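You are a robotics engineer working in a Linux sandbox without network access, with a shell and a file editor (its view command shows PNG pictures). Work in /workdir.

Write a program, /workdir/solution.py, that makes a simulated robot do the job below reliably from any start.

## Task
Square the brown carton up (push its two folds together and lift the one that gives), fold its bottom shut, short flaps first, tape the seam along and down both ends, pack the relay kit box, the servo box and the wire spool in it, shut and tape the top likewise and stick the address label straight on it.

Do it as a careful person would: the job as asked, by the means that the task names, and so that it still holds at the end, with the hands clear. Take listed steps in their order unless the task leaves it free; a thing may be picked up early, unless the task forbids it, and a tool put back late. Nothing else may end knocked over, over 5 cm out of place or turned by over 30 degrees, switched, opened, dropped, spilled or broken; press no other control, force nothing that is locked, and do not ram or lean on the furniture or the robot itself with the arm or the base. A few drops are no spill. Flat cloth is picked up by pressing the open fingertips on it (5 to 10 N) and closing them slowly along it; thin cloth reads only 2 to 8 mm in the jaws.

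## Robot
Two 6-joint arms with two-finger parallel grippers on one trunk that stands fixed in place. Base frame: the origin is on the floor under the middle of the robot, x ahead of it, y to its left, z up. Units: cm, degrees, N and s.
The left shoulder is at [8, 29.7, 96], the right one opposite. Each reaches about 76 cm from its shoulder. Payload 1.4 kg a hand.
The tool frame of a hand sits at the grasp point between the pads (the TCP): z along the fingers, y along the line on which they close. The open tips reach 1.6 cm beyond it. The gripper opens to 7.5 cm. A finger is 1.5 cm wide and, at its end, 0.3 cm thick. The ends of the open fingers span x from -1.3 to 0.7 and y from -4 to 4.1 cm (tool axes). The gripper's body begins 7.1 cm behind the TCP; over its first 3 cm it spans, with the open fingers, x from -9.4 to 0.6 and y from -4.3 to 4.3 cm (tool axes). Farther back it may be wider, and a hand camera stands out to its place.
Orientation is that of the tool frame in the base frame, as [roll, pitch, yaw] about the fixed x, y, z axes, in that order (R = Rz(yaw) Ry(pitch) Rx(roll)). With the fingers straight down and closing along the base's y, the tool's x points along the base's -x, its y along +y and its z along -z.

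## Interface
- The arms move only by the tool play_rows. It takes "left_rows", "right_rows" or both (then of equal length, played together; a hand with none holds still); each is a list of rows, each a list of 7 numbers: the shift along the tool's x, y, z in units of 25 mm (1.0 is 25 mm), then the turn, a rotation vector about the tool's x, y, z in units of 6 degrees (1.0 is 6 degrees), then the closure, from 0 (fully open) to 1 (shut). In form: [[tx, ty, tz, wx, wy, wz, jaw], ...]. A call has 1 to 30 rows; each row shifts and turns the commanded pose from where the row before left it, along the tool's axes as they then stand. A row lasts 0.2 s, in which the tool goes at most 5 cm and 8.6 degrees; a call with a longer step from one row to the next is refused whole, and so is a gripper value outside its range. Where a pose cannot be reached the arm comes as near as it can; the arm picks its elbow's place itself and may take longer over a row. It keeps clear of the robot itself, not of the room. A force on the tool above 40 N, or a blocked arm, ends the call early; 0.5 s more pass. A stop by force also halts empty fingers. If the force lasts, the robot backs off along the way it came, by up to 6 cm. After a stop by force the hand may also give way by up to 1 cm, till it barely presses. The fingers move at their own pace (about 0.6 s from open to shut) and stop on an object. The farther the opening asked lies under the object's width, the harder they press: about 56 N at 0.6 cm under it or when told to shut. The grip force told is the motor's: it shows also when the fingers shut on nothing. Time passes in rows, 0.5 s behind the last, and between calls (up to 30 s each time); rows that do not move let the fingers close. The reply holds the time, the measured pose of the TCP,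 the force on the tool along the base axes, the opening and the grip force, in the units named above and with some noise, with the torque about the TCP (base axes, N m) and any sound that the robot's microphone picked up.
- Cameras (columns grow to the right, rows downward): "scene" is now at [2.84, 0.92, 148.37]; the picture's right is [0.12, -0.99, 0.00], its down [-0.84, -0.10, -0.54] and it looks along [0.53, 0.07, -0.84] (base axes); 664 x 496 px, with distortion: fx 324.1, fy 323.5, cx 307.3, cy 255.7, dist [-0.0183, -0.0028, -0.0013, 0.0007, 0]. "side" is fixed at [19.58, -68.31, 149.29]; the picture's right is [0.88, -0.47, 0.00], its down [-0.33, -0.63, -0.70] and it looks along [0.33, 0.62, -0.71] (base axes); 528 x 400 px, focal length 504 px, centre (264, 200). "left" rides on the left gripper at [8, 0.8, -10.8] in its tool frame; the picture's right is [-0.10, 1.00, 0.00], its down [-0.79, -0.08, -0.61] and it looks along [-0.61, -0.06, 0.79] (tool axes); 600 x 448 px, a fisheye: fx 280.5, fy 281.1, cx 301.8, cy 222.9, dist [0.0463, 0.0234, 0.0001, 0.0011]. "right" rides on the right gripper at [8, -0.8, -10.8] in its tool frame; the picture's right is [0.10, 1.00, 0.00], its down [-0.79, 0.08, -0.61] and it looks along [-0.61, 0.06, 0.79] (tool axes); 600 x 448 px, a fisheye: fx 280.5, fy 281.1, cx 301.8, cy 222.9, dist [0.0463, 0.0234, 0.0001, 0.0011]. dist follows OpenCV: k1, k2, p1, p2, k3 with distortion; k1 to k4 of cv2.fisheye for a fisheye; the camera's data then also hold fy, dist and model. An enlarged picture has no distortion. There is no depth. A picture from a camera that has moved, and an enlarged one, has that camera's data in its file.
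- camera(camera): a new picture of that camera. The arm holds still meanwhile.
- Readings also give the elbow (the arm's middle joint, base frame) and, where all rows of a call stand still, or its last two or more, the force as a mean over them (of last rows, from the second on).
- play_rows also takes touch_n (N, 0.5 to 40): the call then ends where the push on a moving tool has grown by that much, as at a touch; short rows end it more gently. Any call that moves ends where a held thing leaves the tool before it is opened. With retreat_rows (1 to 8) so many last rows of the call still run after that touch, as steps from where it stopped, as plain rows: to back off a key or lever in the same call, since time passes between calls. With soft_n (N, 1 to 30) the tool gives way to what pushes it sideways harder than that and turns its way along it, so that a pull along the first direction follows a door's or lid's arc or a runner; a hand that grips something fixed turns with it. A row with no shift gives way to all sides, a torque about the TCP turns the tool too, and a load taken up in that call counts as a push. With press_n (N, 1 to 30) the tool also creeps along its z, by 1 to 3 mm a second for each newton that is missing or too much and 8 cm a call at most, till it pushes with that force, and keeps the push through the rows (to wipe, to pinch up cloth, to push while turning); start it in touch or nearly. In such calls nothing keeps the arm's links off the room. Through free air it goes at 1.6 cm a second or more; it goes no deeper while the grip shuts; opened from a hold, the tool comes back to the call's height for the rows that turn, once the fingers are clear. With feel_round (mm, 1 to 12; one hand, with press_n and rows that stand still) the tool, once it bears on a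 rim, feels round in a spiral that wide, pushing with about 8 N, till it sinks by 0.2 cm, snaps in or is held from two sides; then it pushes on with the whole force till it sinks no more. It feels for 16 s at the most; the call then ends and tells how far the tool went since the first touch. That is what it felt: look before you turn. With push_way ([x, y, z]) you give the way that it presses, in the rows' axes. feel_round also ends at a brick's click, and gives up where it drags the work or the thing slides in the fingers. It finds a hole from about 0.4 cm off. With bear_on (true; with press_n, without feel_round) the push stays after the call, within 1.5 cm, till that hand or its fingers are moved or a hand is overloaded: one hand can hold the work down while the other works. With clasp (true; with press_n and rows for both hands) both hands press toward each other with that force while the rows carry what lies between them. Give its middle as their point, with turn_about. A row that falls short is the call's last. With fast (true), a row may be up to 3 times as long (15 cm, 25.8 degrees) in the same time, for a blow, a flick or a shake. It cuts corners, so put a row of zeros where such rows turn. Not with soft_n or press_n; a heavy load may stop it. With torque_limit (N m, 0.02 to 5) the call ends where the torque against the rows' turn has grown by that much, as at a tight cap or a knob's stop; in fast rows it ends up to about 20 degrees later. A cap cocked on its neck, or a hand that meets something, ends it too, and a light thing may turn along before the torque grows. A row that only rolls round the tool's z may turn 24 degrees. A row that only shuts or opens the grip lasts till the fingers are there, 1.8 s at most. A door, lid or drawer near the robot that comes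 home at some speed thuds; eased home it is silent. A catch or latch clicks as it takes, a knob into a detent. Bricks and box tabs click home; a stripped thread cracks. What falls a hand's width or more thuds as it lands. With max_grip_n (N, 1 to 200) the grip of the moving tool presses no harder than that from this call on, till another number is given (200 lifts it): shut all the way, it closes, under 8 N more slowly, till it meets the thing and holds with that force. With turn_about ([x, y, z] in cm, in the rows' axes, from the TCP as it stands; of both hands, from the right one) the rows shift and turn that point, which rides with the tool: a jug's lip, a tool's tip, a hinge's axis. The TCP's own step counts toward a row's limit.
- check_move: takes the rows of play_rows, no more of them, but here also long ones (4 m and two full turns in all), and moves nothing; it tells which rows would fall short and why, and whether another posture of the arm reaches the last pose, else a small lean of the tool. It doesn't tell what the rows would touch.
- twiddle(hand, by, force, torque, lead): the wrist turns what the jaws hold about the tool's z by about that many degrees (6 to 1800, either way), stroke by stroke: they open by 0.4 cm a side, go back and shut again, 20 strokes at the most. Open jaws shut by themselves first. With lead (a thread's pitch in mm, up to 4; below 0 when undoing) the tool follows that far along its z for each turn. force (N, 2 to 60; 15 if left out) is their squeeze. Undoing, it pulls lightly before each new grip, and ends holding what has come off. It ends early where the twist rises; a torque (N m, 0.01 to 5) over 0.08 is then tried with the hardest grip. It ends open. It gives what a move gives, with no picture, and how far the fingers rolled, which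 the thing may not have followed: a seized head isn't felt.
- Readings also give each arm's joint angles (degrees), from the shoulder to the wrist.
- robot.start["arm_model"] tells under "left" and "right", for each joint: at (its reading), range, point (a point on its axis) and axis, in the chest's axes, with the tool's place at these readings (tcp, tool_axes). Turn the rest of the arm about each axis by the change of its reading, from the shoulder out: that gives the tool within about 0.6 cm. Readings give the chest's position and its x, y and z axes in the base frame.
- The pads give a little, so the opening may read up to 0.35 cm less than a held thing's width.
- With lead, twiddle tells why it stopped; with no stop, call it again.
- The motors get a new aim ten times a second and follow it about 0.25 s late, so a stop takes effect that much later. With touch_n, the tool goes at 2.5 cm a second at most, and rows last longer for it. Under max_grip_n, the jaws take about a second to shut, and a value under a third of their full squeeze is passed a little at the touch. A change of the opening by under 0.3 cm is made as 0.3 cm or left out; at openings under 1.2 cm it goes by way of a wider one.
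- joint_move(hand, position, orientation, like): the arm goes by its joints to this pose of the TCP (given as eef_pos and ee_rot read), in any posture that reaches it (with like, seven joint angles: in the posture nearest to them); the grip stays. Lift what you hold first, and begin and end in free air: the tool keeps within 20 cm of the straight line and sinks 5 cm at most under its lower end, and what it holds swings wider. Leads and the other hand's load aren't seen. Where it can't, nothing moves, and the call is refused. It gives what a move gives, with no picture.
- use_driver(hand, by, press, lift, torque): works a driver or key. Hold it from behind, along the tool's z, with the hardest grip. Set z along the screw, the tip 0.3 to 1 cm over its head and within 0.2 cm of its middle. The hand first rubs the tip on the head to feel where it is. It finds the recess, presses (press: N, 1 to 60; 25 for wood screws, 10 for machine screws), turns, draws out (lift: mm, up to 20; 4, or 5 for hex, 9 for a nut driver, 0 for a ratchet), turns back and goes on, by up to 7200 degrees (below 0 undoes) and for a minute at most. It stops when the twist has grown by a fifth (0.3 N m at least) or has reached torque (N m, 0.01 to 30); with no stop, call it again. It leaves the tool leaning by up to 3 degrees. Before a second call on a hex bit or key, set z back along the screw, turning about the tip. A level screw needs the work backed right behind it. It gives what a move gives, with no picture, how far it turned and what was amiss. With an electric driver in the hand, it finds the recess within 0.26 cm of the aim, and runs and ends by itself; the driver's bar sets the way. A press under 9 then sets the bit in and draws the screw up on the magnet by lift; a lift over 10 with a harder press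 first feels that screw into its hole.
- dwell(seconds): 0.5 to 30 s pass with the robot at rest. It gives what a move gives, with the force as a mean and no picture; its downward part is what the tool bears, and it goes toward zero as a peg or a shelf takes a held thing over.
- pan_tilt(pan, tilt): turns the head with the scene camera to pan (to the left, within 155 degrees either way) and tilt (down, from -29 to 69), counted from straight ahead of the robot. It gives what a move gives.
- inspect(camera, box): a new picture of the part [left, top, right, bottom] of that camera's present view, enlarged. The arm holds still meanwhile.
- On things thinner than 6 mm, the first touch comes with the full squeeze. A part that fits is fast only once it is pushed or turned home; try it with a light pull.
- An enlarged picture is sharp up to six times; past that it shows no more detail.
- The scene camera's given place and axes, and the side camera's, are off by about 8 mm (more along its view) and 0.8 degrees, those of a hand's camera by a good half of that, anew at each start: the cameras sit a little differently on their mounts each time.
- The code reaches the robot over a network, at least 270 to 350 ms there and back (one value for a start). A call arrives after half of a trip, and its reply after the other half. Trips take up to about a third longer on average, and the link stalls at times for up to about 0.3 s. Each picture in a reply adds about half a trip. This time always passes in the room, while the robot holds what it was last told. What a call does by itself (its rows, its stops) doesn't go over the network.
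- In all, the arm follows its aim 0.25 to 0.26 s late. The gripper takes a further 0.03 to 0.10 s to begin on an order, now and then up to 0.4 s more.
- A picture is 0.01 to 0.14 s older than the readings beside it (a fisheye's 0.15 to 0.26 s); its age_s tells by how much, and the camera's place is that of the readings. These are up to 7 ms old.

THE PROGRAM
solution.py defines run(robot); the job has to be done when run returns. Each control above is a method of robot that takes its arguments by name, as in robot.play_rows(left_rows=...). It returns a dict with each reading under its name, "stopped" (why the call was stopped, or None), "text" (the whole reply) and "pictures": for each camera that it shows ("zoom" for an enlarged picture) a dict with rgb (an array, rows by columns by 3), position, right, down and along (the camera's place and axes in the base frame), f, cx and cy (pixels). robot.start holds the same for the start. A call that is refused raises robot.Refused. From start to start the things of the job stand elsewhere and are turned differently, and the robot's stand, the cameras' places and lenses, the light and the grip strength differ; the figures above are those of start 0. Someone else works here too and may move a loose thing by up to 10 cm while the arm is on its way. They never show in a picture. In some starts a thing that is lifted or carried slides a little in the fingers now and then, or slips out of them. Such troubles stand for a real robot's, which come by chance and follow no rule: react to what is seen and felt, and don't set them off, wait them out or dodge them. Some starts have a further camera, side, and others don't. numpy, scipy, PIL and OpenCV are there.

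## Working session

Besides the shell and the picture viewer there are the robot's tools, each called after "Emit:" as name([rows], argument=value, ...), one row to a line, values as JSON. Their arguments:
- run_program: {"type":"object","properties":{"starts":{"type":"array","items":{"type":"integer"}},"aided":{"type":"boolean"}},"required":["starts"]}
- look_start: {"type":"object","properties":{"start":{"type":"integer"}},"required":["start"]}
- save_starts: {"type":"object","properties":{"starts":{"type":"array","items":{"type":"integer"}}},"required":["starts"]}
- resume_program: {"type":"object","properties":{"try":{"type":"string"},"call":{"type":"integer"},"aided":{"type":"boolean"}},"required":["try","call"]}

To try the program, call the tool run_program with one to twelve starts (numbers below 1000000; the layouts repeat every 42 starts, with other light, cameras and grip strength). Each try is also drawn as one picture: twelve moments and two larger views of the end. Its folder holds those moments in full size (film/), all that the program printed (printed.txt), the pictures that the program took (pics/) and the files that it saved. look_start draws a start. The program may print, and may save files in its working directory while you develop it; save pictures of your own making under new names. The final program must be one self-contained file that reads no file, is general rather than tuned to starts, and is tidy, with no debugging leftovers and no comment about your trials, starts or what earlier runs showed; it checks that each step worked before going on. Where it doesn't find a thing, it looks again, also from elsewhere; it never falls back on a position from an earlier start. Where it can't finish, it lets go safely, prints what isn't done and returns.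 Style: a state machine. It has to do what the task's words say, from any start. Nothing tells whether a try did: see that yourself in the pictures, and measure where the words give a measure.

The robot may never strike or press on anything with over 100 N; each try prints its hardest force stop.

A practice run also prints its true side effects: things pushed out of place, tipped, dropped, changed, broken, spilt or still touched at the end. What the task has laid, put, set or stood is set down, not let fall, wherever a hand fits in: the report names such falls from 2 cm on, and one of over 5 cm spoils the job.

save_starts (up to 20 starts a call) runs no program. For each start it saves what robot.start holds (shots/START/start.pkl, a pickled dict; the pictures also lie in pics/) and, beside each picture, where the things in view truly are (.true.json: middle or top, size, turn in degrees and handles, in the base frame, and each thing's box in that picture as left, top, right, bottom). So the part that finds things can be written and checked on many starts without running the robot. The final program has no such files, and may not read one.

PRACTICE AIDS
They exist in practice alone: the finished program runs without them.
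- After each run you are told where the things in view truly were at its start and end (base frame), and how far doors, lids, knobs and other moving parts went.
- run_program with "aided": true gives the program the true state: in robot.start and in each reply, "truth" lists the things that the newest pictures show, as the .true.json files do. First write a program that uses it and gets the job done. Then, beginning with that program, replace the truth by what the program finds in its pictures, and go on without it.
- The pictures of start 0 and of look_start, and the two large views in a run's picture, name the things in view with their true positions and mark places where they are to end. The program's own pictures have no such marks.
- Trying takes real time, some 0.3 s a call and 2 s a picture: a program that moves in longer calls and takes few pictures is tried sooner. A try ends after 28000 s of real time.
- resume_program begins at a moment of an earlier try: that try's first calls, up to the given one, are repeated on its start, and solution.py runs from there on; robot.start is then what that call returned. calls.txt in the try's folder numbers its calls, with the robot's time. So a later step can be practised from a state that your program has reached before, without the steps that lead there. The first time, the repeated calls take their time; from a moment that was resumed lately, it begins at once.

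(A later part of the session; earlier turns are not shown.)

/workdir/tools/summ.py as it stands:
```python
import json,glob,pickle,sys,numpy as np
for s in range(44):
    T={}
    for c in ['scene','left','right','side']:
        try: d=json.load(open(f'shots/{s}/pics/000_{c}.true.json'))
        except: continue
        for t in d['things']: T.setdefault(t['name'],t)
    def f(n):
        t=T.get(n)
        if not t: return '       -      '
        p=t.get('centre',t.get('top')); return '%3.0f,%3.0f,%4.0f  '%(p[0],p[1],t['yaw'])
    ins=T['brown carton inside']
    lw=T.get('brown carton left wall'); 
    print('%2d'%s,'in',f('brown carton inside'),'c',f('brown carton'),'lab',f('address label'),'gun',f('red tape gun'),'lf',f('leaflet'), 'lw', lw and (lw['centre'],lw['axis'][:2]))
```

```bash
cd /workdir; ls; cat dev/lib0.py; cat solution.py
```

```text
dev
pics
runs
shots
solution.py
start0
tools
view
import numpy as np, pickle, sys, os
from scipy.spatial.transform import Rotation as Rot
sys.path.insert(0,'/workdir/tools')
from kin import ik, RPY, frame
np.set_printoptions(precision=2,suppress=True,linewidth=170)
def rv(R): return np.degrees(Rot.from_matrix(R).as_rotvec())
def mat(v): return Rot.from_rotvec(np.radians(v)).as_matrix()
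class Bot:
    def __init__(s,robot):
        s.robot=robot; s.r=robot.start
        s.cmd={h:s.pose(h) for h in ('left','right')}
        s.jaw={h:(1.0 if s.r[h+'_grip_force']>3 else float(np.clip(1-s.r[h+'_grip_width']/7.5,0,1))) for h in ('left','right')}
    def pose(s,h): return np.array(s.r[h+'_eef_pos']),RPY(s.r[h+'_ee_rot'])
    def rows(s,h,path,jaw=None):
        p,R=s.cmd[h]; out=[]
        for k,(p2,R2) in enumerate(path):
            j=s.jaw[h] if jaw is None else (jaw[k] if np.ndim(jaw) else jaw)
            out.append([*map(float,R.T@(p2-p)/2.5),*map(float,rv(R.T@R2)/6),float(j)]); p,R=p2,R2
        s.cmd[h]=(p,R); s.jaw[h]=out[-1][6]
        return out
    def line(s,h,p2=None,R2=None,step=2.5,turn=6,n=None):
        p,R=s.cmd[h]
        p2=p if p2 is None else np.array(p2,float); R2=R if R2 is None else R2
        w=rv(R.T@R2)
        n=n or max(1,int(np.ceil(max(np.linalg.norm(p2-p)/step,np.linalg.norm(w)/turn))))
        return [(p+(p2-p)*k/n,R@mat(w*k/n)) for k in range(1,n+1)]
    def play(s,left=None,right=None,jl=None,jr=None,**kw):
        n=max(len(left or []),len(right or [])); a={}
        for h,path,j in (('left',left,jl),('right',right,jr)):
            if path: a[h+'_rows']=s.rows(h,list(path)+[path[-1]]*(n-len(path)),j)
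        for k in range(0,n,30):
            s.r=s.robot.play_rows(**{x:v[k:k+30] for x,v in a.items()},**kw)
            if s.r['stopped']:
                print('STOP',s.r['stopped'][:90])
                for h in ('left','right'):
                    if h+'_rows' in a: s.cmd[h]=s.pose(h)
                break
        return s.r
    def go(s,h,p=None,R=None,jaw=None,step=2.5,turn=6,n=None,**kw):
        return s.play(**{h:s.line(h,p,R,step,turn,n),'j'+h[0]:jaw},**kw)
    def show(s,tag,hands=('left','right')):
        for h in hands:
            p,R=s.pose(h); c,C=s.cmd[h]
            print(tag,h[0],'t=%.1f'%s.r['time_s'],p,'err',p-c,rv(R@C.T).round(1),'F',s.r[h+'_force'],'w',s.r[h+'_grip_width'])
    def extra(s):
        for l in s.r['text'].split('\n'):
            if l.split(':')[0] not in ('time_s','chest position','chest axes','head pan, tilt') and not l.startswith(('left_','right_')): print('  |',l[:300])
def margin(h,path):
    return round(min(float(ik(h,p,R)[1]) for p,R in path),1)
def truth(b,tag,cams=('scene',),full=False):
    T={}
    for c in cams:
        r=b.robot.camera(camera=c)
        for t in r.get('truth',[]): T[t['name']]=t
    s=tag+' t=%.0f '%b.r['time_s']
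    for n,t in T.items():
        if 'now' in t: s+=' %s:%.0f'%(''.join(w[0] for w in n.split()[2:]),t['now'])
    c=T.get('brown carton')
    if c: s+=' C %s yaw %s tilt %s'%(c['centre'],c['yaw'],c['tilt'])
    known=('brown carton','relay','servo','wire','address','label f','leaflet','red tape gun')
    for n,t in T.items():
        if not n.startswith(known) or (full and n.startswith(full)): s+='\n     '+str({k:v for k,v in t.items() if k!='box'})
    print(s); return T
def ori(d,p,lean,roll):
    c,s=np.cos(np.radians(p)),np.sin(np.radians(p))
    return frame([lean,d*c,-s],[-1,0,0])@mat([0,0,roll])
def rel(b,h,d,**kw): return b.go(h,b.cmd[h][0]+np.array(d,float),**kw)
def both(b,dl,dr,n=2,**kw):
    return b.play(b.line('left',b.cmd['left'][0]+dl,n=n),b.line('right',b.cmd['right'][0]+dr,n=n),**kw)
def key(r): return '/workdir/dev/state/%.1f_%.2f_%.2f_%.2f_%.2f.pkl'%(r['time_s'],*r['left_eef_pos'][:2],*r['right_eef_pos'][:2])
_init,_play=Bot.__init__,Bot.play
def init(s,robot):
    _init(s,robot); s.mem={}
    if os.path.exists(key(s.r)): s.cmd,s.jaw,s.mem=pickle.load(open(key(s.r),'rb'))
    elif s.r['time_s']>0: print('NO SAVED STATE')
def play(s,*a,**k):
    r=_play(s,*a,**k); pickle.dump((s.cmd,s.jaw,s.mem),open(key(r),'wb')); return r
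Bot.__init__=init; Bot.play=play
from kin import chain,jac
def play2(s,*a,**k):
    r=play(s,*a,**k)
    with open('log.pkl','ab') as f: pickle.dump((dict(s.cmd),{k:v for k,v in r.items() if k not in('pictures','text','truth')}),f)
    return r
Bot.play=play2
def qof(r,h): return np.array(r[h+'_joint angles'])[[0,1,3,4,5,6]]
KP=np.array([280,280,280,13.5,13.5,13.5])
def ff(h,p,R,f,at=(0,0,1.6)):
    q,_=ik(h,p,R); w=np.r_[f,np.cross(R@np.array(at)/100,f)]
    return chain(h,q+np.degrees(jac(h,q).T@w/KP))[2:]
def dq(b,h): return ik(h,*b.cmd[h])[0]-ik(h,*b.pose(h))[0]
def edge_ori(d,tilt,lean):
    # straight edge faces the carton (d=+1: +y); tilt>0: ramp ; lean>0: fingers point forward
    return mat([0,-lean,0])@mat([d*tilt,0,0])@frame([0,0,-1],[-.6 if d<0 else .3,d,0])
def feel(b,h,d,N=4,n=8,**kw):
    R=b.cmd[h][1]
    r=b.go(h,n=n,press_n=N,push_way=[float(v) for v in R.T@np.array(d,float)],**kw); b.extra(); return r
def touch(b,h,d,dist,N=8,step=.3):
    p0,R=b.cmd[h]; d=np.array(d,float)
    r=b.go(h,p0+d*dist,step=step,touch_n=N)
    if r['stopped'] and 'on the row' in r['stopped']: b.cmd[h]=(p0+d*((b.pose(h)[0]-p0)@d),R)
    pickle.dump((b.cmd,b.jaw,b.mem),open(key(r),'wb'))
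    return r
import sys; sys.path.insert(0,'/workdir/dev')
from lib0 import *
from coll import *
def run(robot):
    b=Bot(robot)
    TIP=np.array([.7,0,1.4]); H=(('left',-1),('right',1))
    def pose(d,tip,tilt):
        R=edge_ori(d,tilt,25); return np.array(tip)-R@TIP,R
    tip={'left':np.array([44.7,3.2,76.]),'right':np.array([44.7,-35.2,76.])}
    def tp(h): return b.pose(h)[0]+b.pose(h)[1]@TIP
    for h,d in H:
        b.cmd[h]=pose(d,tip[h],7)
        touch(b,h,[0,0,-1],2.7,12); b.show('touch',[h]); tip[h][2]=tp(h)[2]
    tip['left']=tp('left'); z0=tip['right'][2]; dz=.55
    for y in (-35,-34.2,-33.4,-32.8):
        tip['right'][1:]=y,z0+dz
        b.go('right',*pose(1,tip['right'],7),n=2); print(tp('left'),tp('right'),dq(b,'right'))
        dz+=.6*(z0+.3-tp('right')[2])
    tip['right'][1]=tp('right')[1]
    def step(F,tl,tr,lift):
        b.play(*[b.line(h,*ff(h,*pose(d,tip[h]+[0,0,lift*(d>0)],t),[0,d*F,-4*(d<0)]),n=3) for (h,d),t in zip(H,(tl,tr))])
        T=[tp(h) for h,d in H]
        print(F,tl,tr,*T,'gap %.2f'%(T[0][1]-T[1][1]),b.r['left_force'],b.r['right_force'])
        return b.r['stopped'] or T[0][1]-T[1][1]<34.
    seq=[(4,7,7,0),(8,7,7,0),(8,7,7,.8)]+[(8,t,t,.8) for t in (3,0,-3,-6)]+[(14,t,t,.8) for t in (-6,-2,2,6)]
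    for s in seq:
        if step(*s): break
    truth(b,'in',('scene',))
```

```bash
cd /workdir; cat tools/kin.py; cat dev/coll.py; cat tools/cam.py; ls runs; ls view
```

```text
import numpy as np
from scipy.spatial.transform import Rotation as Rot
LIM=np.array([[-148,173],[-88,118],[2,175],[-88,88],[2,178],[-118,118]],float)
def ik(hand,p,R):
    """joint angles [q1,q2,q4,q5,q6,q7] and least margin to limits"""
    sg=1 if hand=='left' else -1
    z=R[:,2]; x=R[:,0]
    w=np.array(p,float)-4.4*x-16.63*z-np.array([6,30*sg,96])
    yaw=np.arctan2(w[1],w[0]); er=np.array([np.cos(yaw),np.sin(yaw),0]); et=np.array([-er[1],er[0],0])
    zr,zt,zz=z@er,z@et,z[2]
    pit=np.arctan2(-zz,zr)
    side=np.degrees(np.arcsin(np.clip(zt,-1,1)))
    r=np.hypot(w[0],w[1])-2-7.4*np.cos(pit); h=w[2]+7.4*np.sin(pit)
    d=np.hypot(r,h); L1=26.4; L2=np.hypot(24.5,6); off=np.arctan2(6,24.5)
    c=(d*d-L1*L1-L2*L2)/(2*L1*L2)
    if abs(c)>1: return None,-(d-L1-L2)*5-1 if c>1 else -50
    e=np.arccos(c)
    q2=np.arctan2(r,h)-np.arctan2(L2*np.sin(e),L1+L2*np.cos(e))
    q4=e+off
    q5=np.pi/2+pit-q2-q4
    q5=(q5+np.pi)%(2*np.pi)-np.pi
    u=np.cos(pit)*er-np.sin(pit)*np.array([0,0,1.]); x0=-np.sin(pit)*er-np.cos(pit)*np.array([0,0,1.])
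    y0=np.cross(z,x0)
    roll=np.degrees(np.arctan2(x@y0,x@x0))
    q=np.array([-sg*np.degrees(yaw),np.degrees(q2),np.degrees(q4),np.degrees(q5),90+sg*side,-sg*roll])
    return q,np.min(np.minimum(q-LIM[:,0],LIM[:,1]-q))
def RPY(r): return Rot.from_euler('xyz',r,degrees=True).as_matrix()
def frame(z,x):
    z=np.array(z,float); z/=np.linalg.norm(z); x=np.array(x,float); x=x-z*(x@z); x/=np.linalg.norm(x)
    return np.c_[x,np.cross(z,x),z]
if __name__=='__main__':
    import pickle
    np.set_printoptions(precision=1,suppress=True)
    for s in (0,9):
        st=pickle.load(open(f'shots/{s}/start.pkl','rb'))
        for h in ('left','right'):
            print(ik(h,st[h+'_eef_pos'],RPY(st[h+'_ee_rot'])),st[h+'_joint angles'])
    D=RPY([180,0,180])
    for z in (75,85,95,100,105):
        print(z,[r for r in range(0,80,2) if ik('left',[6+r,30,z],D)[1]>0][::1][:1],[r for r in range(0,80,1) if ik('left',[6+r,30,z],D)[1]>0][-1:])
    for pit in (0,15,30,45,60,75):
        R=frame([np.cos(np.radians(pit)),0,-np.sin(np.radians(pit))],[0,0,-1])
        print('pitch',pit,[(z,(lambda l:(l[0],l[-1]) if l else None)([r for r in range(20,90,1) if ik('left',[6+r,30,z],R)[1]>0])) for z in (76,82,90,100,110)])
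def chain(hand,q):
    """joint points, axes, TCP, tool axes"""
    sg=1 if hand=='left' else -1; q=np.radians(q); Z=np.array([0,0,1.])
    yaw=-sg*q[0]; er=np.array([np.cos(yaw),np.sin(yaw),0]); et=np.cross(Z,er)
    base=np.array([6,30*sg,96.]); sh=base+2*er; el=sh+26.4*(np.sin(q[1])*er+np.cos(q[1])*Z)
    a=q[1]+q[2]; w5=el+24.5*(np.sin(a)*er+np.cos(a)*Z)+6*(-np.cos(a)*er+np.sin(a)*Z)
    pit=a+q[3]-np.pi/2; u=np.cos(pit)*er-np.sin(pit)*Z; up=np.sin(pit)*er+np.cos(pit)*Z
    w6=w5+7.4*u; side=sg*(q[4]-np.pi/2); z=np.cos(side)*u+np.sin(side)*et; roll=-sg*q[5]
    x=-np.cos(roll)*up+np.sin(roll)*np.cross(z,-up)
    return np.array([base,sh,el,w5,w6,w6]),np.array([-sg*Z,et,et,et,sg*up,-sg*z]),w6+16.63*z+4.4*x,np.c_[x,np.cross(z,x),z]
def jac(hand,q):
    P,A,p,R=chain(hand,q); return np.vstack([np.cross(A,p-P).T/100,A.T])
import numpy as np
from kin import ik
def _hand():
    fing=[]
    for z,x0,t in ((1.6,-.6,.3),(.8,-1.3,.5),(0,-1.9,.7),(-1,-2.7,1.1),(-2,-3.5,1.5),(-3.2,-4.6,2.),(-4.3,-6.5,2.4),(-5,-9.1,2.7),(-6.5,-9.1,3.)):
        for x in np.linspace(x0,.9,max(2,int((.9-x0)/1.5)+2)):
            fing+=[(x,0,z),(x,t,z)]
    body=[(x,y,z,0) for x in np.linspace(-9.3,1,5) for y in np.linspace(-4.4,4.4,5) for z in (-6,-8.8)]
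    body+=[(-4.2,0,z,2.9) for z in (-10,-12.5,-15,-17.5)]+[(-7.7,0,-9.5,1.8)]
    body+=[(x,0,-12.2,.7) for x in (0,1.5,3,4.5,6)]+[(9,0,-12,1.9)]
    return np.array(fing),np.array(body,float)
FING,BODY=_hand()
def spheres(h,p,R,w):
    f=np.vstack([FING*[1,s,1]+[0,s*w/2,0] for s in (1,-1)])
    S=np.vstack([np.c_[f,np.zeros(len(f))],BODY]); S[:,:3]=S[:,:3]@R.T+p
    q,m=ik(h,p,R)
    if q is None: return S,m,None
    sg=1 if h=='left' else -1; yaw=-sg*np.radians(q[0]); er=np.array([np.cos(yaw),np.sin(yaw),0]); Z=np.array([0,0,1.]); et=np.cross(Z,er)
    sh=np.array([6,30*sg,96.])+2*er; a=np.radians(q[1]); el=sh+26.4*(np.sin(a)*er+np.cos(a)*Z)
    pit=np.radians(q[1]+q[2]+q[3]-90); u=np.cos(pit)*er-np.sin(pit)*Z; up=np.sin(pit)*er+np.cos(pit)*Z
    w6=p-4.4*R[:,0]-16.63*R[:,2]; w5=w6-7.4*u
    a=np.radians(q[1]+q[2]); f0=el+6*(-np.cos(a)*er+np.sin(a)*Z)
    L=[(*(w6+k*up),3.2) for k in (4,7)]+[(*(w5+k*et),3.3) for k in (-1.5,1.5)]+[(*(w5+4*u+5*up),3)]
    L+=[(*(f0+(w5-f0)*k),3.5) for k in np.linspace(0,.85,6)]+[(*(sh+(el-sh)*k),4.2) for k in np.linspace(0,1,6)]
    return np.vstack([S,L]),m,q
def box(c,half,R=np.eye(3),round_=0): return (np.array(c,float),np.array(half,float),R,round_)
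def dist(S,b):
    c,half,R,rd=b; d=np.abs((S[:,:3]-c)@R)-half
    if rd: d=np.c_[np.hypot(*np.maximum(d[:,:2]+rd,0).T)-rd,d[:,2]]
    return (np.linalg.norm(np.maximum(d,0),axis=1)+np.minimum(d.max(1),0)-S[:,3])
def Rz(a):
    c,s=np.cos(np.radians(a)),np.sin(np.radians(a)); return np.array([[c,-s,0],[s,c,0],[0,0,1]])
ENV11=dict(feeder=box([57.5,12.5,77.8],[7.2,6,3.8]),roll=box([49.1,-43.6,77],[5.3,5.3,3],round_=5.3),handle=box([36.6,-47.2,76.5],[6.3,1.1,2.5]),
 nose=box([57,-47,77],[4.5,3,2.8]),relay=box([50.6,24.2,75.5],[4.1,2.6,1.5],Rz(-28)),servo=box([30.6,17.1,75.7],[3.2,2.3,1.7],Rz(8)),spool=box([39.3,26,75.6],[2.6,2.6,1.6]),
 leaflet=box([80,-21,84],[10,21,10]),wall=box([40,70,100],[100,12,100]))
def clear(h,p,R,w,env,table=True):
    S,m,q=spheres(h,np.array(p,float),R,w)
    d={k:dist(S,b).min() for k,b in env.items()}
    if table:
        far=np.linalg.norm(S[:,:3]-p,axis=1)>5.5; d['table']=(S[far,2]-S[far,3]).min()-74
    k=min(d,key=d.get); return round(float(m),1),round(float(d[k]),1),k
import numpy as np, cv2, json
def load(f):
    c=json.load(open(f[:-4]+'.json')); c['rgb']=cv2.imread(f)[:,:,::-1].copy()
    return c
def axes(c): return np.array([c['right'],c['down'],c['along']],float)
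def project(c,P):
    P=np.asarray(P,float); v=(P-np.array(c['position']))@axes(c).T
    x,y,z=v[...,0],v[...,1],v[...,2]; m=c.get('model')
    if m=='fisheye':
        r=np.hypot(x,y); t=np.arctan2(r,z); k=c['dist']; t2=t*t
        s=t*(1+t2*(k[0]+t2*(k[1]+t2*(k[2]+t2*k[3]))))/np.maximum(r,1e-9); a,b=x*s,y*s
    else:
        z=np.maximum(z,1e-3); a,b=x/z,y/z
        if m=='radial':
            k1,k2,p1,p2,k3=c['dist']; r2=np.minimum(a*a+b*b,4); s=1+r2*(k1+r2*(k2+r2*k3))
            a,b=a*s+2*p1*a*b+p2*(r2+2*a*a),b*s+p1*(r2+2*b*b)+2*p2*a*b
    return np.stack([c['f']*a+c['cx'],c.get('fy',c['f'])*b+c['cy']],-1)
def rays(c,uv):
    uv=np.asarray(uv,float); a=(uv[...,0]-c['cx'])/c['f']; b=(uv[...,1]-c['cy'])/c.get('fy',c['f']); m=c.get('model')
    if m=='fisheye':
        d=np.hypot(a,b); t=d.copy(); k=c['dist']
        for _ in range(12):
            t2=t*t; t=0.5*t+0.5*d/(1+t2*(k[0]+t2*(k[1]+t2*(k[2]+t2*k[3]))))
        s=np.sin(t)/np.maximum(d,1e-9); v=np.stack([a*s,b*s,np.cos(t)],-1)
    else:
        x,y=a,b
        if m=='radial':
            k1,k2,p1,p2,k3=c['dist']
            for _ in range(6):
                r2=x*x+y*y; s=1+r2*(k1+r2*(k2+r2*k3))
                x,y=(a-2*p1*x*y-p2*(r2+2*x*x))/s,(b-p1*(r2+2*y*y)-2*p2*x*y)/s
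        v=np.stack([x,y,np.ones_like(x)],-1)
    v=v@axes(c); return v/np.linalg.norm(v,axis=-1,keepdims=True)
def onplane(c,uv,z):
    d=rays(c,uv); o=np.array(c['position']); return o+d*((z-o[2])/d[...,2])[...,None]
def ortho(c,z,x0,x1,y0,y1,ppc=20,grid=True):
    xs=np.arange(x1,x0,-1/ppc); ys=np.arange(y1,y0,-1/ppc)
    X,Y=np.meshgrid(xs,ys,indexing='ij'); uv=project(c,np.stack([X,Y,np.full_like(X,z)],-1)).astype(np.float32)
    im=cv2.remap(c['rgb'],uv[...,0],uv[...,1],cv2.INTER_LINEAR)[:,:,::-1].copy()
    if grid:
        g=grid if grid>1 else 2
        for x in range(int(np.ceil(x0/g))*g,int(x1)+1,g):
            r=int((x1-x)*ppc); cv2.putText(im,str(x),(0,r+4),0,0.35,(0,255,255),1)
            for y in range(int(np.ceil(y0/g))*g,int(y1)+1,g): cv2.circle(im,(int((y1-y)*ppc),r),1,(255,255,0),-1)
        for y in range(int(np.ceil(y0/g))*g,int(y1)+1,g): cv2.putText(im,str(y),(int((y1-y)*ppc)-8,10),0,0.35,(0,255,255),1)
    return im
004_start11
005_start11
006_start11
007_start11
008_start11
009_start11
010_start11
011_start11
012_start11
013_start11
014_start11
015_start11
016_start11
m.png
```

View /workdir/runs/016_start11/film.png

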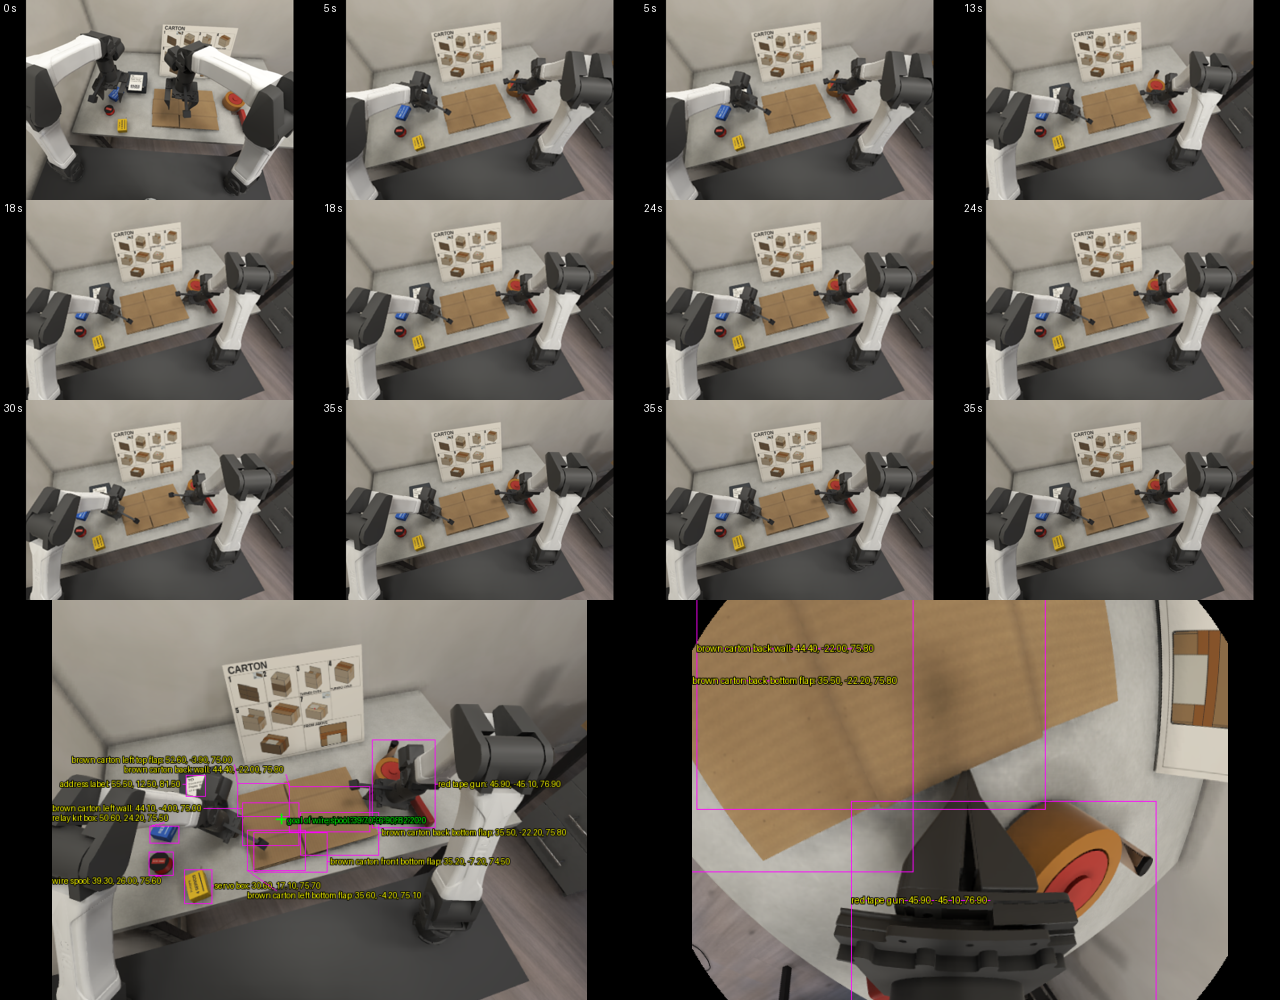

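```bash
cd /workdir; cat runs/016_start11/printed.txt; cat runs/016_start11/calls.txt | cut -c1-150; ls shots/11 shots/11/pics; cat shots/11/pics/000_scene.true.json; python3 tools/summ.py 2>/dev/null | head -50
```

```text
NO SAVED STATE
STOP stopped in row 9 (left hand): the force on the tool changed by as much as was asked; the c
touch l t=10.1 [44.13  3.77 76.18] err [-0.34 -0.2   0.  ] [-0.7  0.9 -0.7] F [-0.3, 1.0, 4.1] w 0.0
STOP stopped in row 9 (right hand): the force on the tool changed by as much as was asked; the 
touch r t=12.7 [ 43.7  -36.01  75.73] err [-0.26  0.03  0.  ] [0.3 0.7 0.3] F [-5.8, 1.7, 5.4] w 0.0
[44.38  3.05 74.88] [ 44.46 -34.98  75.  ] [ 0.18 -0.24  0.02 -0.3   0.19  0.78]
[44.38  3.06 74.88] [ 44.25 -34.06  74.94] [ 0.16 -0.14  0.11 -1.13  0.29  0.98]
[44.38  3.06 74.88] [ 44.27 -33.3   74.86] [ 0.05 -0.19  0.09 -0.98 -0.04  0.87]
[44.38  3.06 74.88] [ 44.3  -32.72  74.85] [ 0.04 -0.32  0.12 -0.86 -0.06  0.77]
4 7 7 [44.22  2.82 74.86] [ 44.16 -32.09  74.98] gap 34.90 [3.2, 3.5, 5.1] [3.1, -4.1, -3.7]
8 7 7 [44.21  2.69 74.91] [ 44.1  -31.93  75.  ] gap 34.62 [-2.2, 9.6, 4.8] [-0.3, -5.4, -3.4]
8 7 7 [44.17  2.62 74.93] [ 44.25 -31.96  75.76] gap 34.59 [-1.1, 7.5, 3.7] [2.2, -6.8, -4.9]
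8 3 3 [43.75  2.5  74.89] [ 44.06 -31.94  75.78] gap 34.43 [-5.5, 10.8, 3.1] [4.5, -9.7, -4.1]
8 0 0 [43.72  2.46 74.86] [ 44.07 -31.96  75.73] gap 34.43 [-5.6, 11.7, 3.0] [4.6, -8.4, -5.2]
8 -3 -3 [43.68  2.43 74.87] [ 44.05 -31.96  75.66] gap 34.39 [-5.0, 11.9, 3.2] [4.1, -7.9, -4.0]
8 -6 -6 [43.67  2.37 74.85] [ 44.19 -32.    75.71] gap 34.37 [-5.7, 11.7, 1.4] [4.5, -8.9, -3.9]
14 -6 -6 [43.64  2.2  74.91] [ 44.15 -31.83  75.72] gap 34.03 [0.1, 10.8, 0.5] [1.8, -12.0, -3.1]
14 -2 -2 [43.66  2.25 74.92] [ 44.22 -31.86  75.93] gap 34.11 [3.8, 6.1, 2.9] [-2.2, -7.5, 2.9]
14 2 2 [43.66  2.26 74.95] [ 44.24 -31.91  75.89] gap 34.16 [3.7, 6.6, 4.6] [-2.2, -7.4, 2.8]
14 6 6 [43.65  2.33 74.97] [ 44.28 -31.91  75.96] gap 34.23 [3.5, 8.1, 5.7] [-3.3, -6.5, 2.6]
in t=35  lw:2 rw:2 bw:178 lbf:0 rbf:-0 ltf:0 rtf:-0 bbf:0 fbf:-0 C [44.1, -7.1, 74.5] yaw -89.0 tilt 2
1 1.5 s pan_tilt
2 5.2 s play_rows
3 7.4 s play_rows
4 10.1 s play_rows
5 12.7 s play_rows
6 14.0 s play_rows
7 15.3 s play_rows
8 16.5 s play_rows
9 17.9 s play_rows
10 19.4 s play_rows
11 21.0 s play_rows
12 22.5 s play_rows
13 24.1 s play_rows
14 25.7 s play_rows
15 27.1 s play_rows
16 28.6 s play_rows
17 30.2 s play_rows
18 31.6 s play_rows
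19 33.1 s play_rows
20 34.6 s play_rows
21 35.0 s camera
shots/11:
pics
start.pkl

shots/11/pics:
000_left.json
000_left.png
000_left.true.json
000_right.json
000_right.png
000_right.true.json
000_scene.json
000_scene.png
000_scene.true.json
000_side.json
000_side.png
000_side.true.json
{"time_s": 0.0, "things": [{"name": "brown carton", "centre": [44.5, -8.5, 74.2], "size": [21.0, 10.1, 0.4], "yaw": -90.0, "tilt": 0, "foot_top_z": [74.0, 74.3]}, {"name": "relay kit box", "centre": [50.6, 24.2, 75.5], "size": [8.2, 5.2, 3.0], "yaw": -28.0, "tilt": 0, "foot_top_z": [74.0, 77.0], "box": [204, 214, 244, 253]}, {"name": "brown carton inside", "top": [40.0, -8.5, 81.8], "size": [19.8, 13.8], "yaw": -90.0}, {"name": "servo box", "centre": [30.6, 17.1, 75.7], "size": [6.4, 4.6, 3.4], "yaw": 8.0, "tilt": 0, "foot_top_z": [74.0, 77.4], "box": [227, 294, 251, 329]}, {"name": "wire spool", "centre": [39.3, 26.0, 75.6], "size": [5.2, 5.2, 3.2], "yaw": 77.0, "tilt": 0, "foot_top_z": [74.0, 77.2], "box": [193, 260, 220, 287]}, {"name": "address label", "centre": [55.5, 12.5, 81.5], "size": [7.6, 11.4, 0.0], "yaw": -90.0, "tilt": 0, "foot_top_z": [81.4, 81.6], "box": [253, 185, 291, 225]}, {"name": "brown carton left bottom flap", "centre": [36.0, -5.5, 74.8], "handles": [[33.0, -7.9, 74.9]], "moves": "turns", "axis": [0.0, -1.0, 0.03], "pivot": [39.8, -5.5, 74.8], "now": 0.0, "shut_open": [90.0, 0.0], "box": [313, 281, 379, 315]}, {"name": "brown carton front bottom flap", "centre": [35.6, -8.5, 74.2], "handles": [[32.6, -5.1, 74.2]], "moves": "turns", "axis": [0.0, 1.0, 0.0], "pivot": [39.4, -8.5, 74.2], "now": 0.0, "shut_open": [90.0, 0.0], "box": [312, 287, 407, 321]}, {"name": "brown carton left wall", "centre": [44.5, -5.5, 74.8], "moves": "turns", "axis": [-1.0, 0.0, 0.0], "pivot":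 [44.5, -13.0, 74.9], "now": 2.0, "shut_open": [90.0, 0.0], "box": [313, 245, 380, 284]}, {"name": "brown carton back bottom flap", "centre": [35.6, -23.5, 75.1], "handles": [[32.6, -26.9, 75.1]], "moves": "turns", "axis": [0.0, -1.0, 0.0], "pivot": [39.4, -23.5, 75.1], "now": 0.0, "shut_open": [90.0, 0.0], "box": [381, 285, 480, 324]}, {"name": "brown carton right bottom flap", "centre": [36.0, -26.5, 74.4], "handles": [[33.0, -24.1, 74.4]], "moves": "turns", "axis": [0.0, 1.0, -0.03], "pivot": [39.8, -26.5, 74.4], "now": -0.0, "shut_open": [90.0, 0.0]}, {"name": "brown carton back wall", "centre": [44.5, -23.5, 75.1], "moves": "turns", "axis": [-1.0, 0.0, 0.0], "pivot": [44.5, -34.0, 74.9], "now": 178.0, "shut_open": [90.0, 0.0], "box": [378, 247, 475, 291]}, {"name": "brown carton left top flap", "centre": [53.0, -5.5, 74.8], "handles": [[56.0, -5.5, 74.8]], "moves": "turns", "axis": [0.0, 1.0, -0.03], "pivot": [49.2, -5.5, 74.8], "now": 0.0, "shut_open": [90.0, 0.0], "box": [317, 220, 378, 248]}, {"name": "brown carton right wall", "centre": [44.5, -26.5, 74.4], "moves": "turns", "axis": [-1.0, 0.0, 0.0], "pivot": [44.5, -19.0, 74.3], "now": 2.0, "shut_open": [90.0, 0.0]}, {"name": "brown carton front top flap", "centre": [53.4, -8.5, 74.2], "handles": [[56.4, -8.5, 74.2]], "moves": "turns", "axis": [0.0, -1.0, 0.0], "pivot": [49.6, -8.5, 74.2], "now": 0.0, "shut_open": [90.0, 0.0]}, {"name": "label feeder", "centre": [58.1, 12.5, 77.7], "size": [12.0, 11.8, 7.5], "yaw": -90.0, "tilt": 0, "foot_top_z": [74.0, 81.5], "box": [247, 177, 302, 233]}]} 0 in  39, -3, -68   c  43, -1, -68   lab  57, 17, -90   gun        -       lf        -       lw ([41.8, 1.7, 74.8], [-0.93, -0.38])
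 1 in  49, -7,-108   c        -       lab  60, 18, -90   gun        -       lf        -       lw ([54.5, -5.1, 74.8], [-0.95, 0.3])
 2 in  48, -8, -94   c        -       lab  70, 13, -68   gun        -       lf        -       lw ([52.9, -4.9, 74.8], [-1.0, 0.07])
 3 in  41,  4, -97   c  46,  4, -97   lab  65,  9, -79   gun        -       lf        -       lw ([45.8, 6.5, 74.8], [-0.99, 0.11])
 4 in  31, -3, -77   c  36, -2, -77   lab  55, 21, -96   gun        -       lf        -       lw ([35.0, 1.0, 74.8], [-0.98, -0.22])
 5 in  42,-12, -82   c  46,-12, -82   lab  66, 10, -86   gun        -       lf        -       lw ([45.9, -8.7, 74.8], [-0.99, -0.14])
 6 in  35,-12, -85   c  40,-12, -85   lab  51, 13, -74   gun  44,-44,  -8   lf        -       lw ([39.6, -8.9, 74.8], [-1.0, -0.08])
 7 in  53, -9, 173   c        -       lab  56, 12, -90   gun        -       lf        -       lw ([55.1, -13.4, 74.8], [0.13, 0.99])
 8 in  46, -6,-105   c        -       lab  68, 15, -96   gun        -       lf        -       lw ([51.6, -4.4, 74.8], [-0.97, 0.25])
 9 in  44, 30, -53   c        -       lab  35, 53, -54   gun        -       lf        -       lw ([46.1, 34.8, 74.8], [-0.79, -0.61])
10 in  34, -5, -85   c  38, -5, -85   lab  57, 14, -99   gun        -       lf        -       lw ([37.7, -1.9, 74.8], [-1.0, -0.09])
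11 in  40, -8, -90   c  44, -8, -90   lab  56, 12, -90   gun        -       lf        -       lw ([44.5, -5.5, 74.8], [-1.0, 0.0])
12 in  40,-10,-100   c  44,-11,-100   lab  65, 12, -99   gun        -       lf        -       lw ([44.4, -8.1, 74.8], [-0.99, 0.17])
13 in  35, -8, -90   c  40, -8, -90   lab  50, 12, -90   gun        -       lf        -       lw ([39.5, -5.5, 74.8], [-1.0, 0.0])
14 in  47, -6,-116   c        -       lab  63, 22,-115   gun        -       lf        -       lw ([52.7, -5.5, 74.8], [-0.9, 0.44])
15 in  37, -7, -83   c  42, -6, -83   lab  41, 16, -81   gun        -       lf        -       lw ([41.5, -3.5, 74.8], [-0.99, -0.12])
16 in  37, -6, -81   c  42, -6, -81   lab  56, 16, -80   gun        -       lf        -       lw ([41.3, -2.6, 74.8], [-0.99, -0.16])
17 in  35, -2, -83   c  40, -2, -83   lab  59, 16, -98   gun        -       lf        -       lw ([39.1, 1.3, 74.8], [-0.99, -0.12])
18 in  27, -7, -93   c  32, -7, -93   lab  51, 15, -91   gun        -       lf        -       lw ([31.6, -4.1, 74.8], [-1.0, 0.05])
19 in  35, -2, -85   c  40, -1, -85   lab  59, 21,-114   gun  49,-38,  26   lf        -       lw ([39.3, 1.6, 74.8], [-1.0, -0.09])
20 in  30, -7, -74   c  35, -6, -74   lab  43, 16, -85   gun        -       lf        -       lw ([33.7, -3.1, 74.8], [-0.96, -0.28])
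21 in  32,-18,-132   c        -       lab  60,-24,-125   gun  12,-59, -33   lf  48,-68,-138   lw ([37.3, -18.4, 74.8], [-0.75, 0.66])
22 in  37, -4, -82   c  41, -3, -82   lab  53, 20, -93   gun        -       lf        -       lw ([40.7, 0.0, 74.8], [-0.99, -0.13])
23 in  35, -8, -90   c  40, -8, -90   lab  50, 12, -90   gun        -       lf        -       lw ([39.5, -5.5, 74.8], [-1.0, 0.0])
24 in  42, -8, -90   c  47, -8, -90   lab  66,  8, -65   gun  54,-41,  -2   lf        -       lw ([46.7, -5.2, 74.8], [-1.0, 0.0])
25 in  45, -4, -90   c  50, -4, -90   lab  60, 18, -90   gun        -       lf        -       lw ([49.5, -0.5, 74.8], [-1.0, 0.0])
26 in  49, -6,-131   c        -       lab  65, 14, -73   gun        -       lf        -       lw ([54.7, -6.4, 74.8], [-0.76, 0.65])
27 in  46, 20, -26   c  48, 24, -26   lab  42, 53, -72   gun        -       lf        -       lw ([45.2, 24.8, 74.8], [-0.44, -0.9])
28 in  30, -6, -69   c  34, -4, -69   lab  41, 20, -87   gun        -       lf        -       lw ([33.4, -1.7, 74.8], [-0.94, -0.35])
29 in  41,-10,-112   c        -       lab  57, 16,-100   gun        -       lf        -       lw ([46.0, -8.5, 74.8], [-0.92, 0.38])
30 in  44, -8, -97   c  49, -9, -97   lab  56, 12, -90   gun        -       lf        -       lw ([49.2, -5.9, 74.8], [-0.99, 0.13])
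31 in  46, -8, -75   c  50, -7, -75   lab  66, 16, -86   gun        -       lf        -       lw ([49.0, -4.2, 74.8], [-0.97, -0.26])
32 in  36, -3, -82   c  40, -2, -82   lab  63, 26, -73   gun        -       lf        -       lw ([40.1, 0.7, 74.8], [-0.99, -0.14])
33 in  43, -9,-102   c  48,-10,-102   lab  60, 12,-102   gun        -       lf        -       lw ([48.4, -6.9, 74.8], [-0.98, 0.2])
34 in  48, -8,-111   c        -       lab  60, 12, -90   gun        -       lf        -       lw ([53.0, -6.2, 74.8], [-0.94, 0.35])
35 in  34, -9, -89   c  39, -9, -89   lab  60, 15,-125   gun        -       lf        -       lw ([38.5, -6.0, 74.8], [-1.0, -0.01])
36 in  46,-10, -95   c        -       lab  67, 13,-129   gun        -       lf        -       lw ([50.2, -7.8, 74.8], [-1.0, 0.09])
37 in  48,-13, -88   c        -       lab  67, 10, -84   gun        -       lf        -       lw ([52.0, -9.9, 74.8], [-1.0, -0.03])
38 in  41, -7, -88   c        -       lab  52, 17, -71   gun        -       lf        -       lw ([45.6, -4.1, 74.8], [-1.0, -0.04])
39 in  40, -8, -90   c  44, -8, -90   lab  56, 12, -90   gun        -       lf        -       lw ([44.5, -5.5, 74.8], [-1.0, 0.0])
40 in  34,  3, -97   c  39,  2, -97   lab  45, 29,-101   gun        -       lf        -       lw ([39.1, 5.3, 74.8], [-0.99, 0.13])
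41 in  36, -9,-103   c        -       lab  60, 14,-119   gun        -       lf        -       lw ([41.0, -7.3, 74.8], [-0.98, 0.22])
42 in  39, -3, -68   c  43, -1, -68   lab  57, 17, -90   gun        -       lf        -       lw ([41.8, 1.7, 74.8], [-0.93, -0.38])
43 in  49, -7,-108   c        -       lab  60, 18, -90   gun  53,-43,  15   lf        -       lw ([54.5, -5.1, 74.8], [-0.95, 0.3])
```

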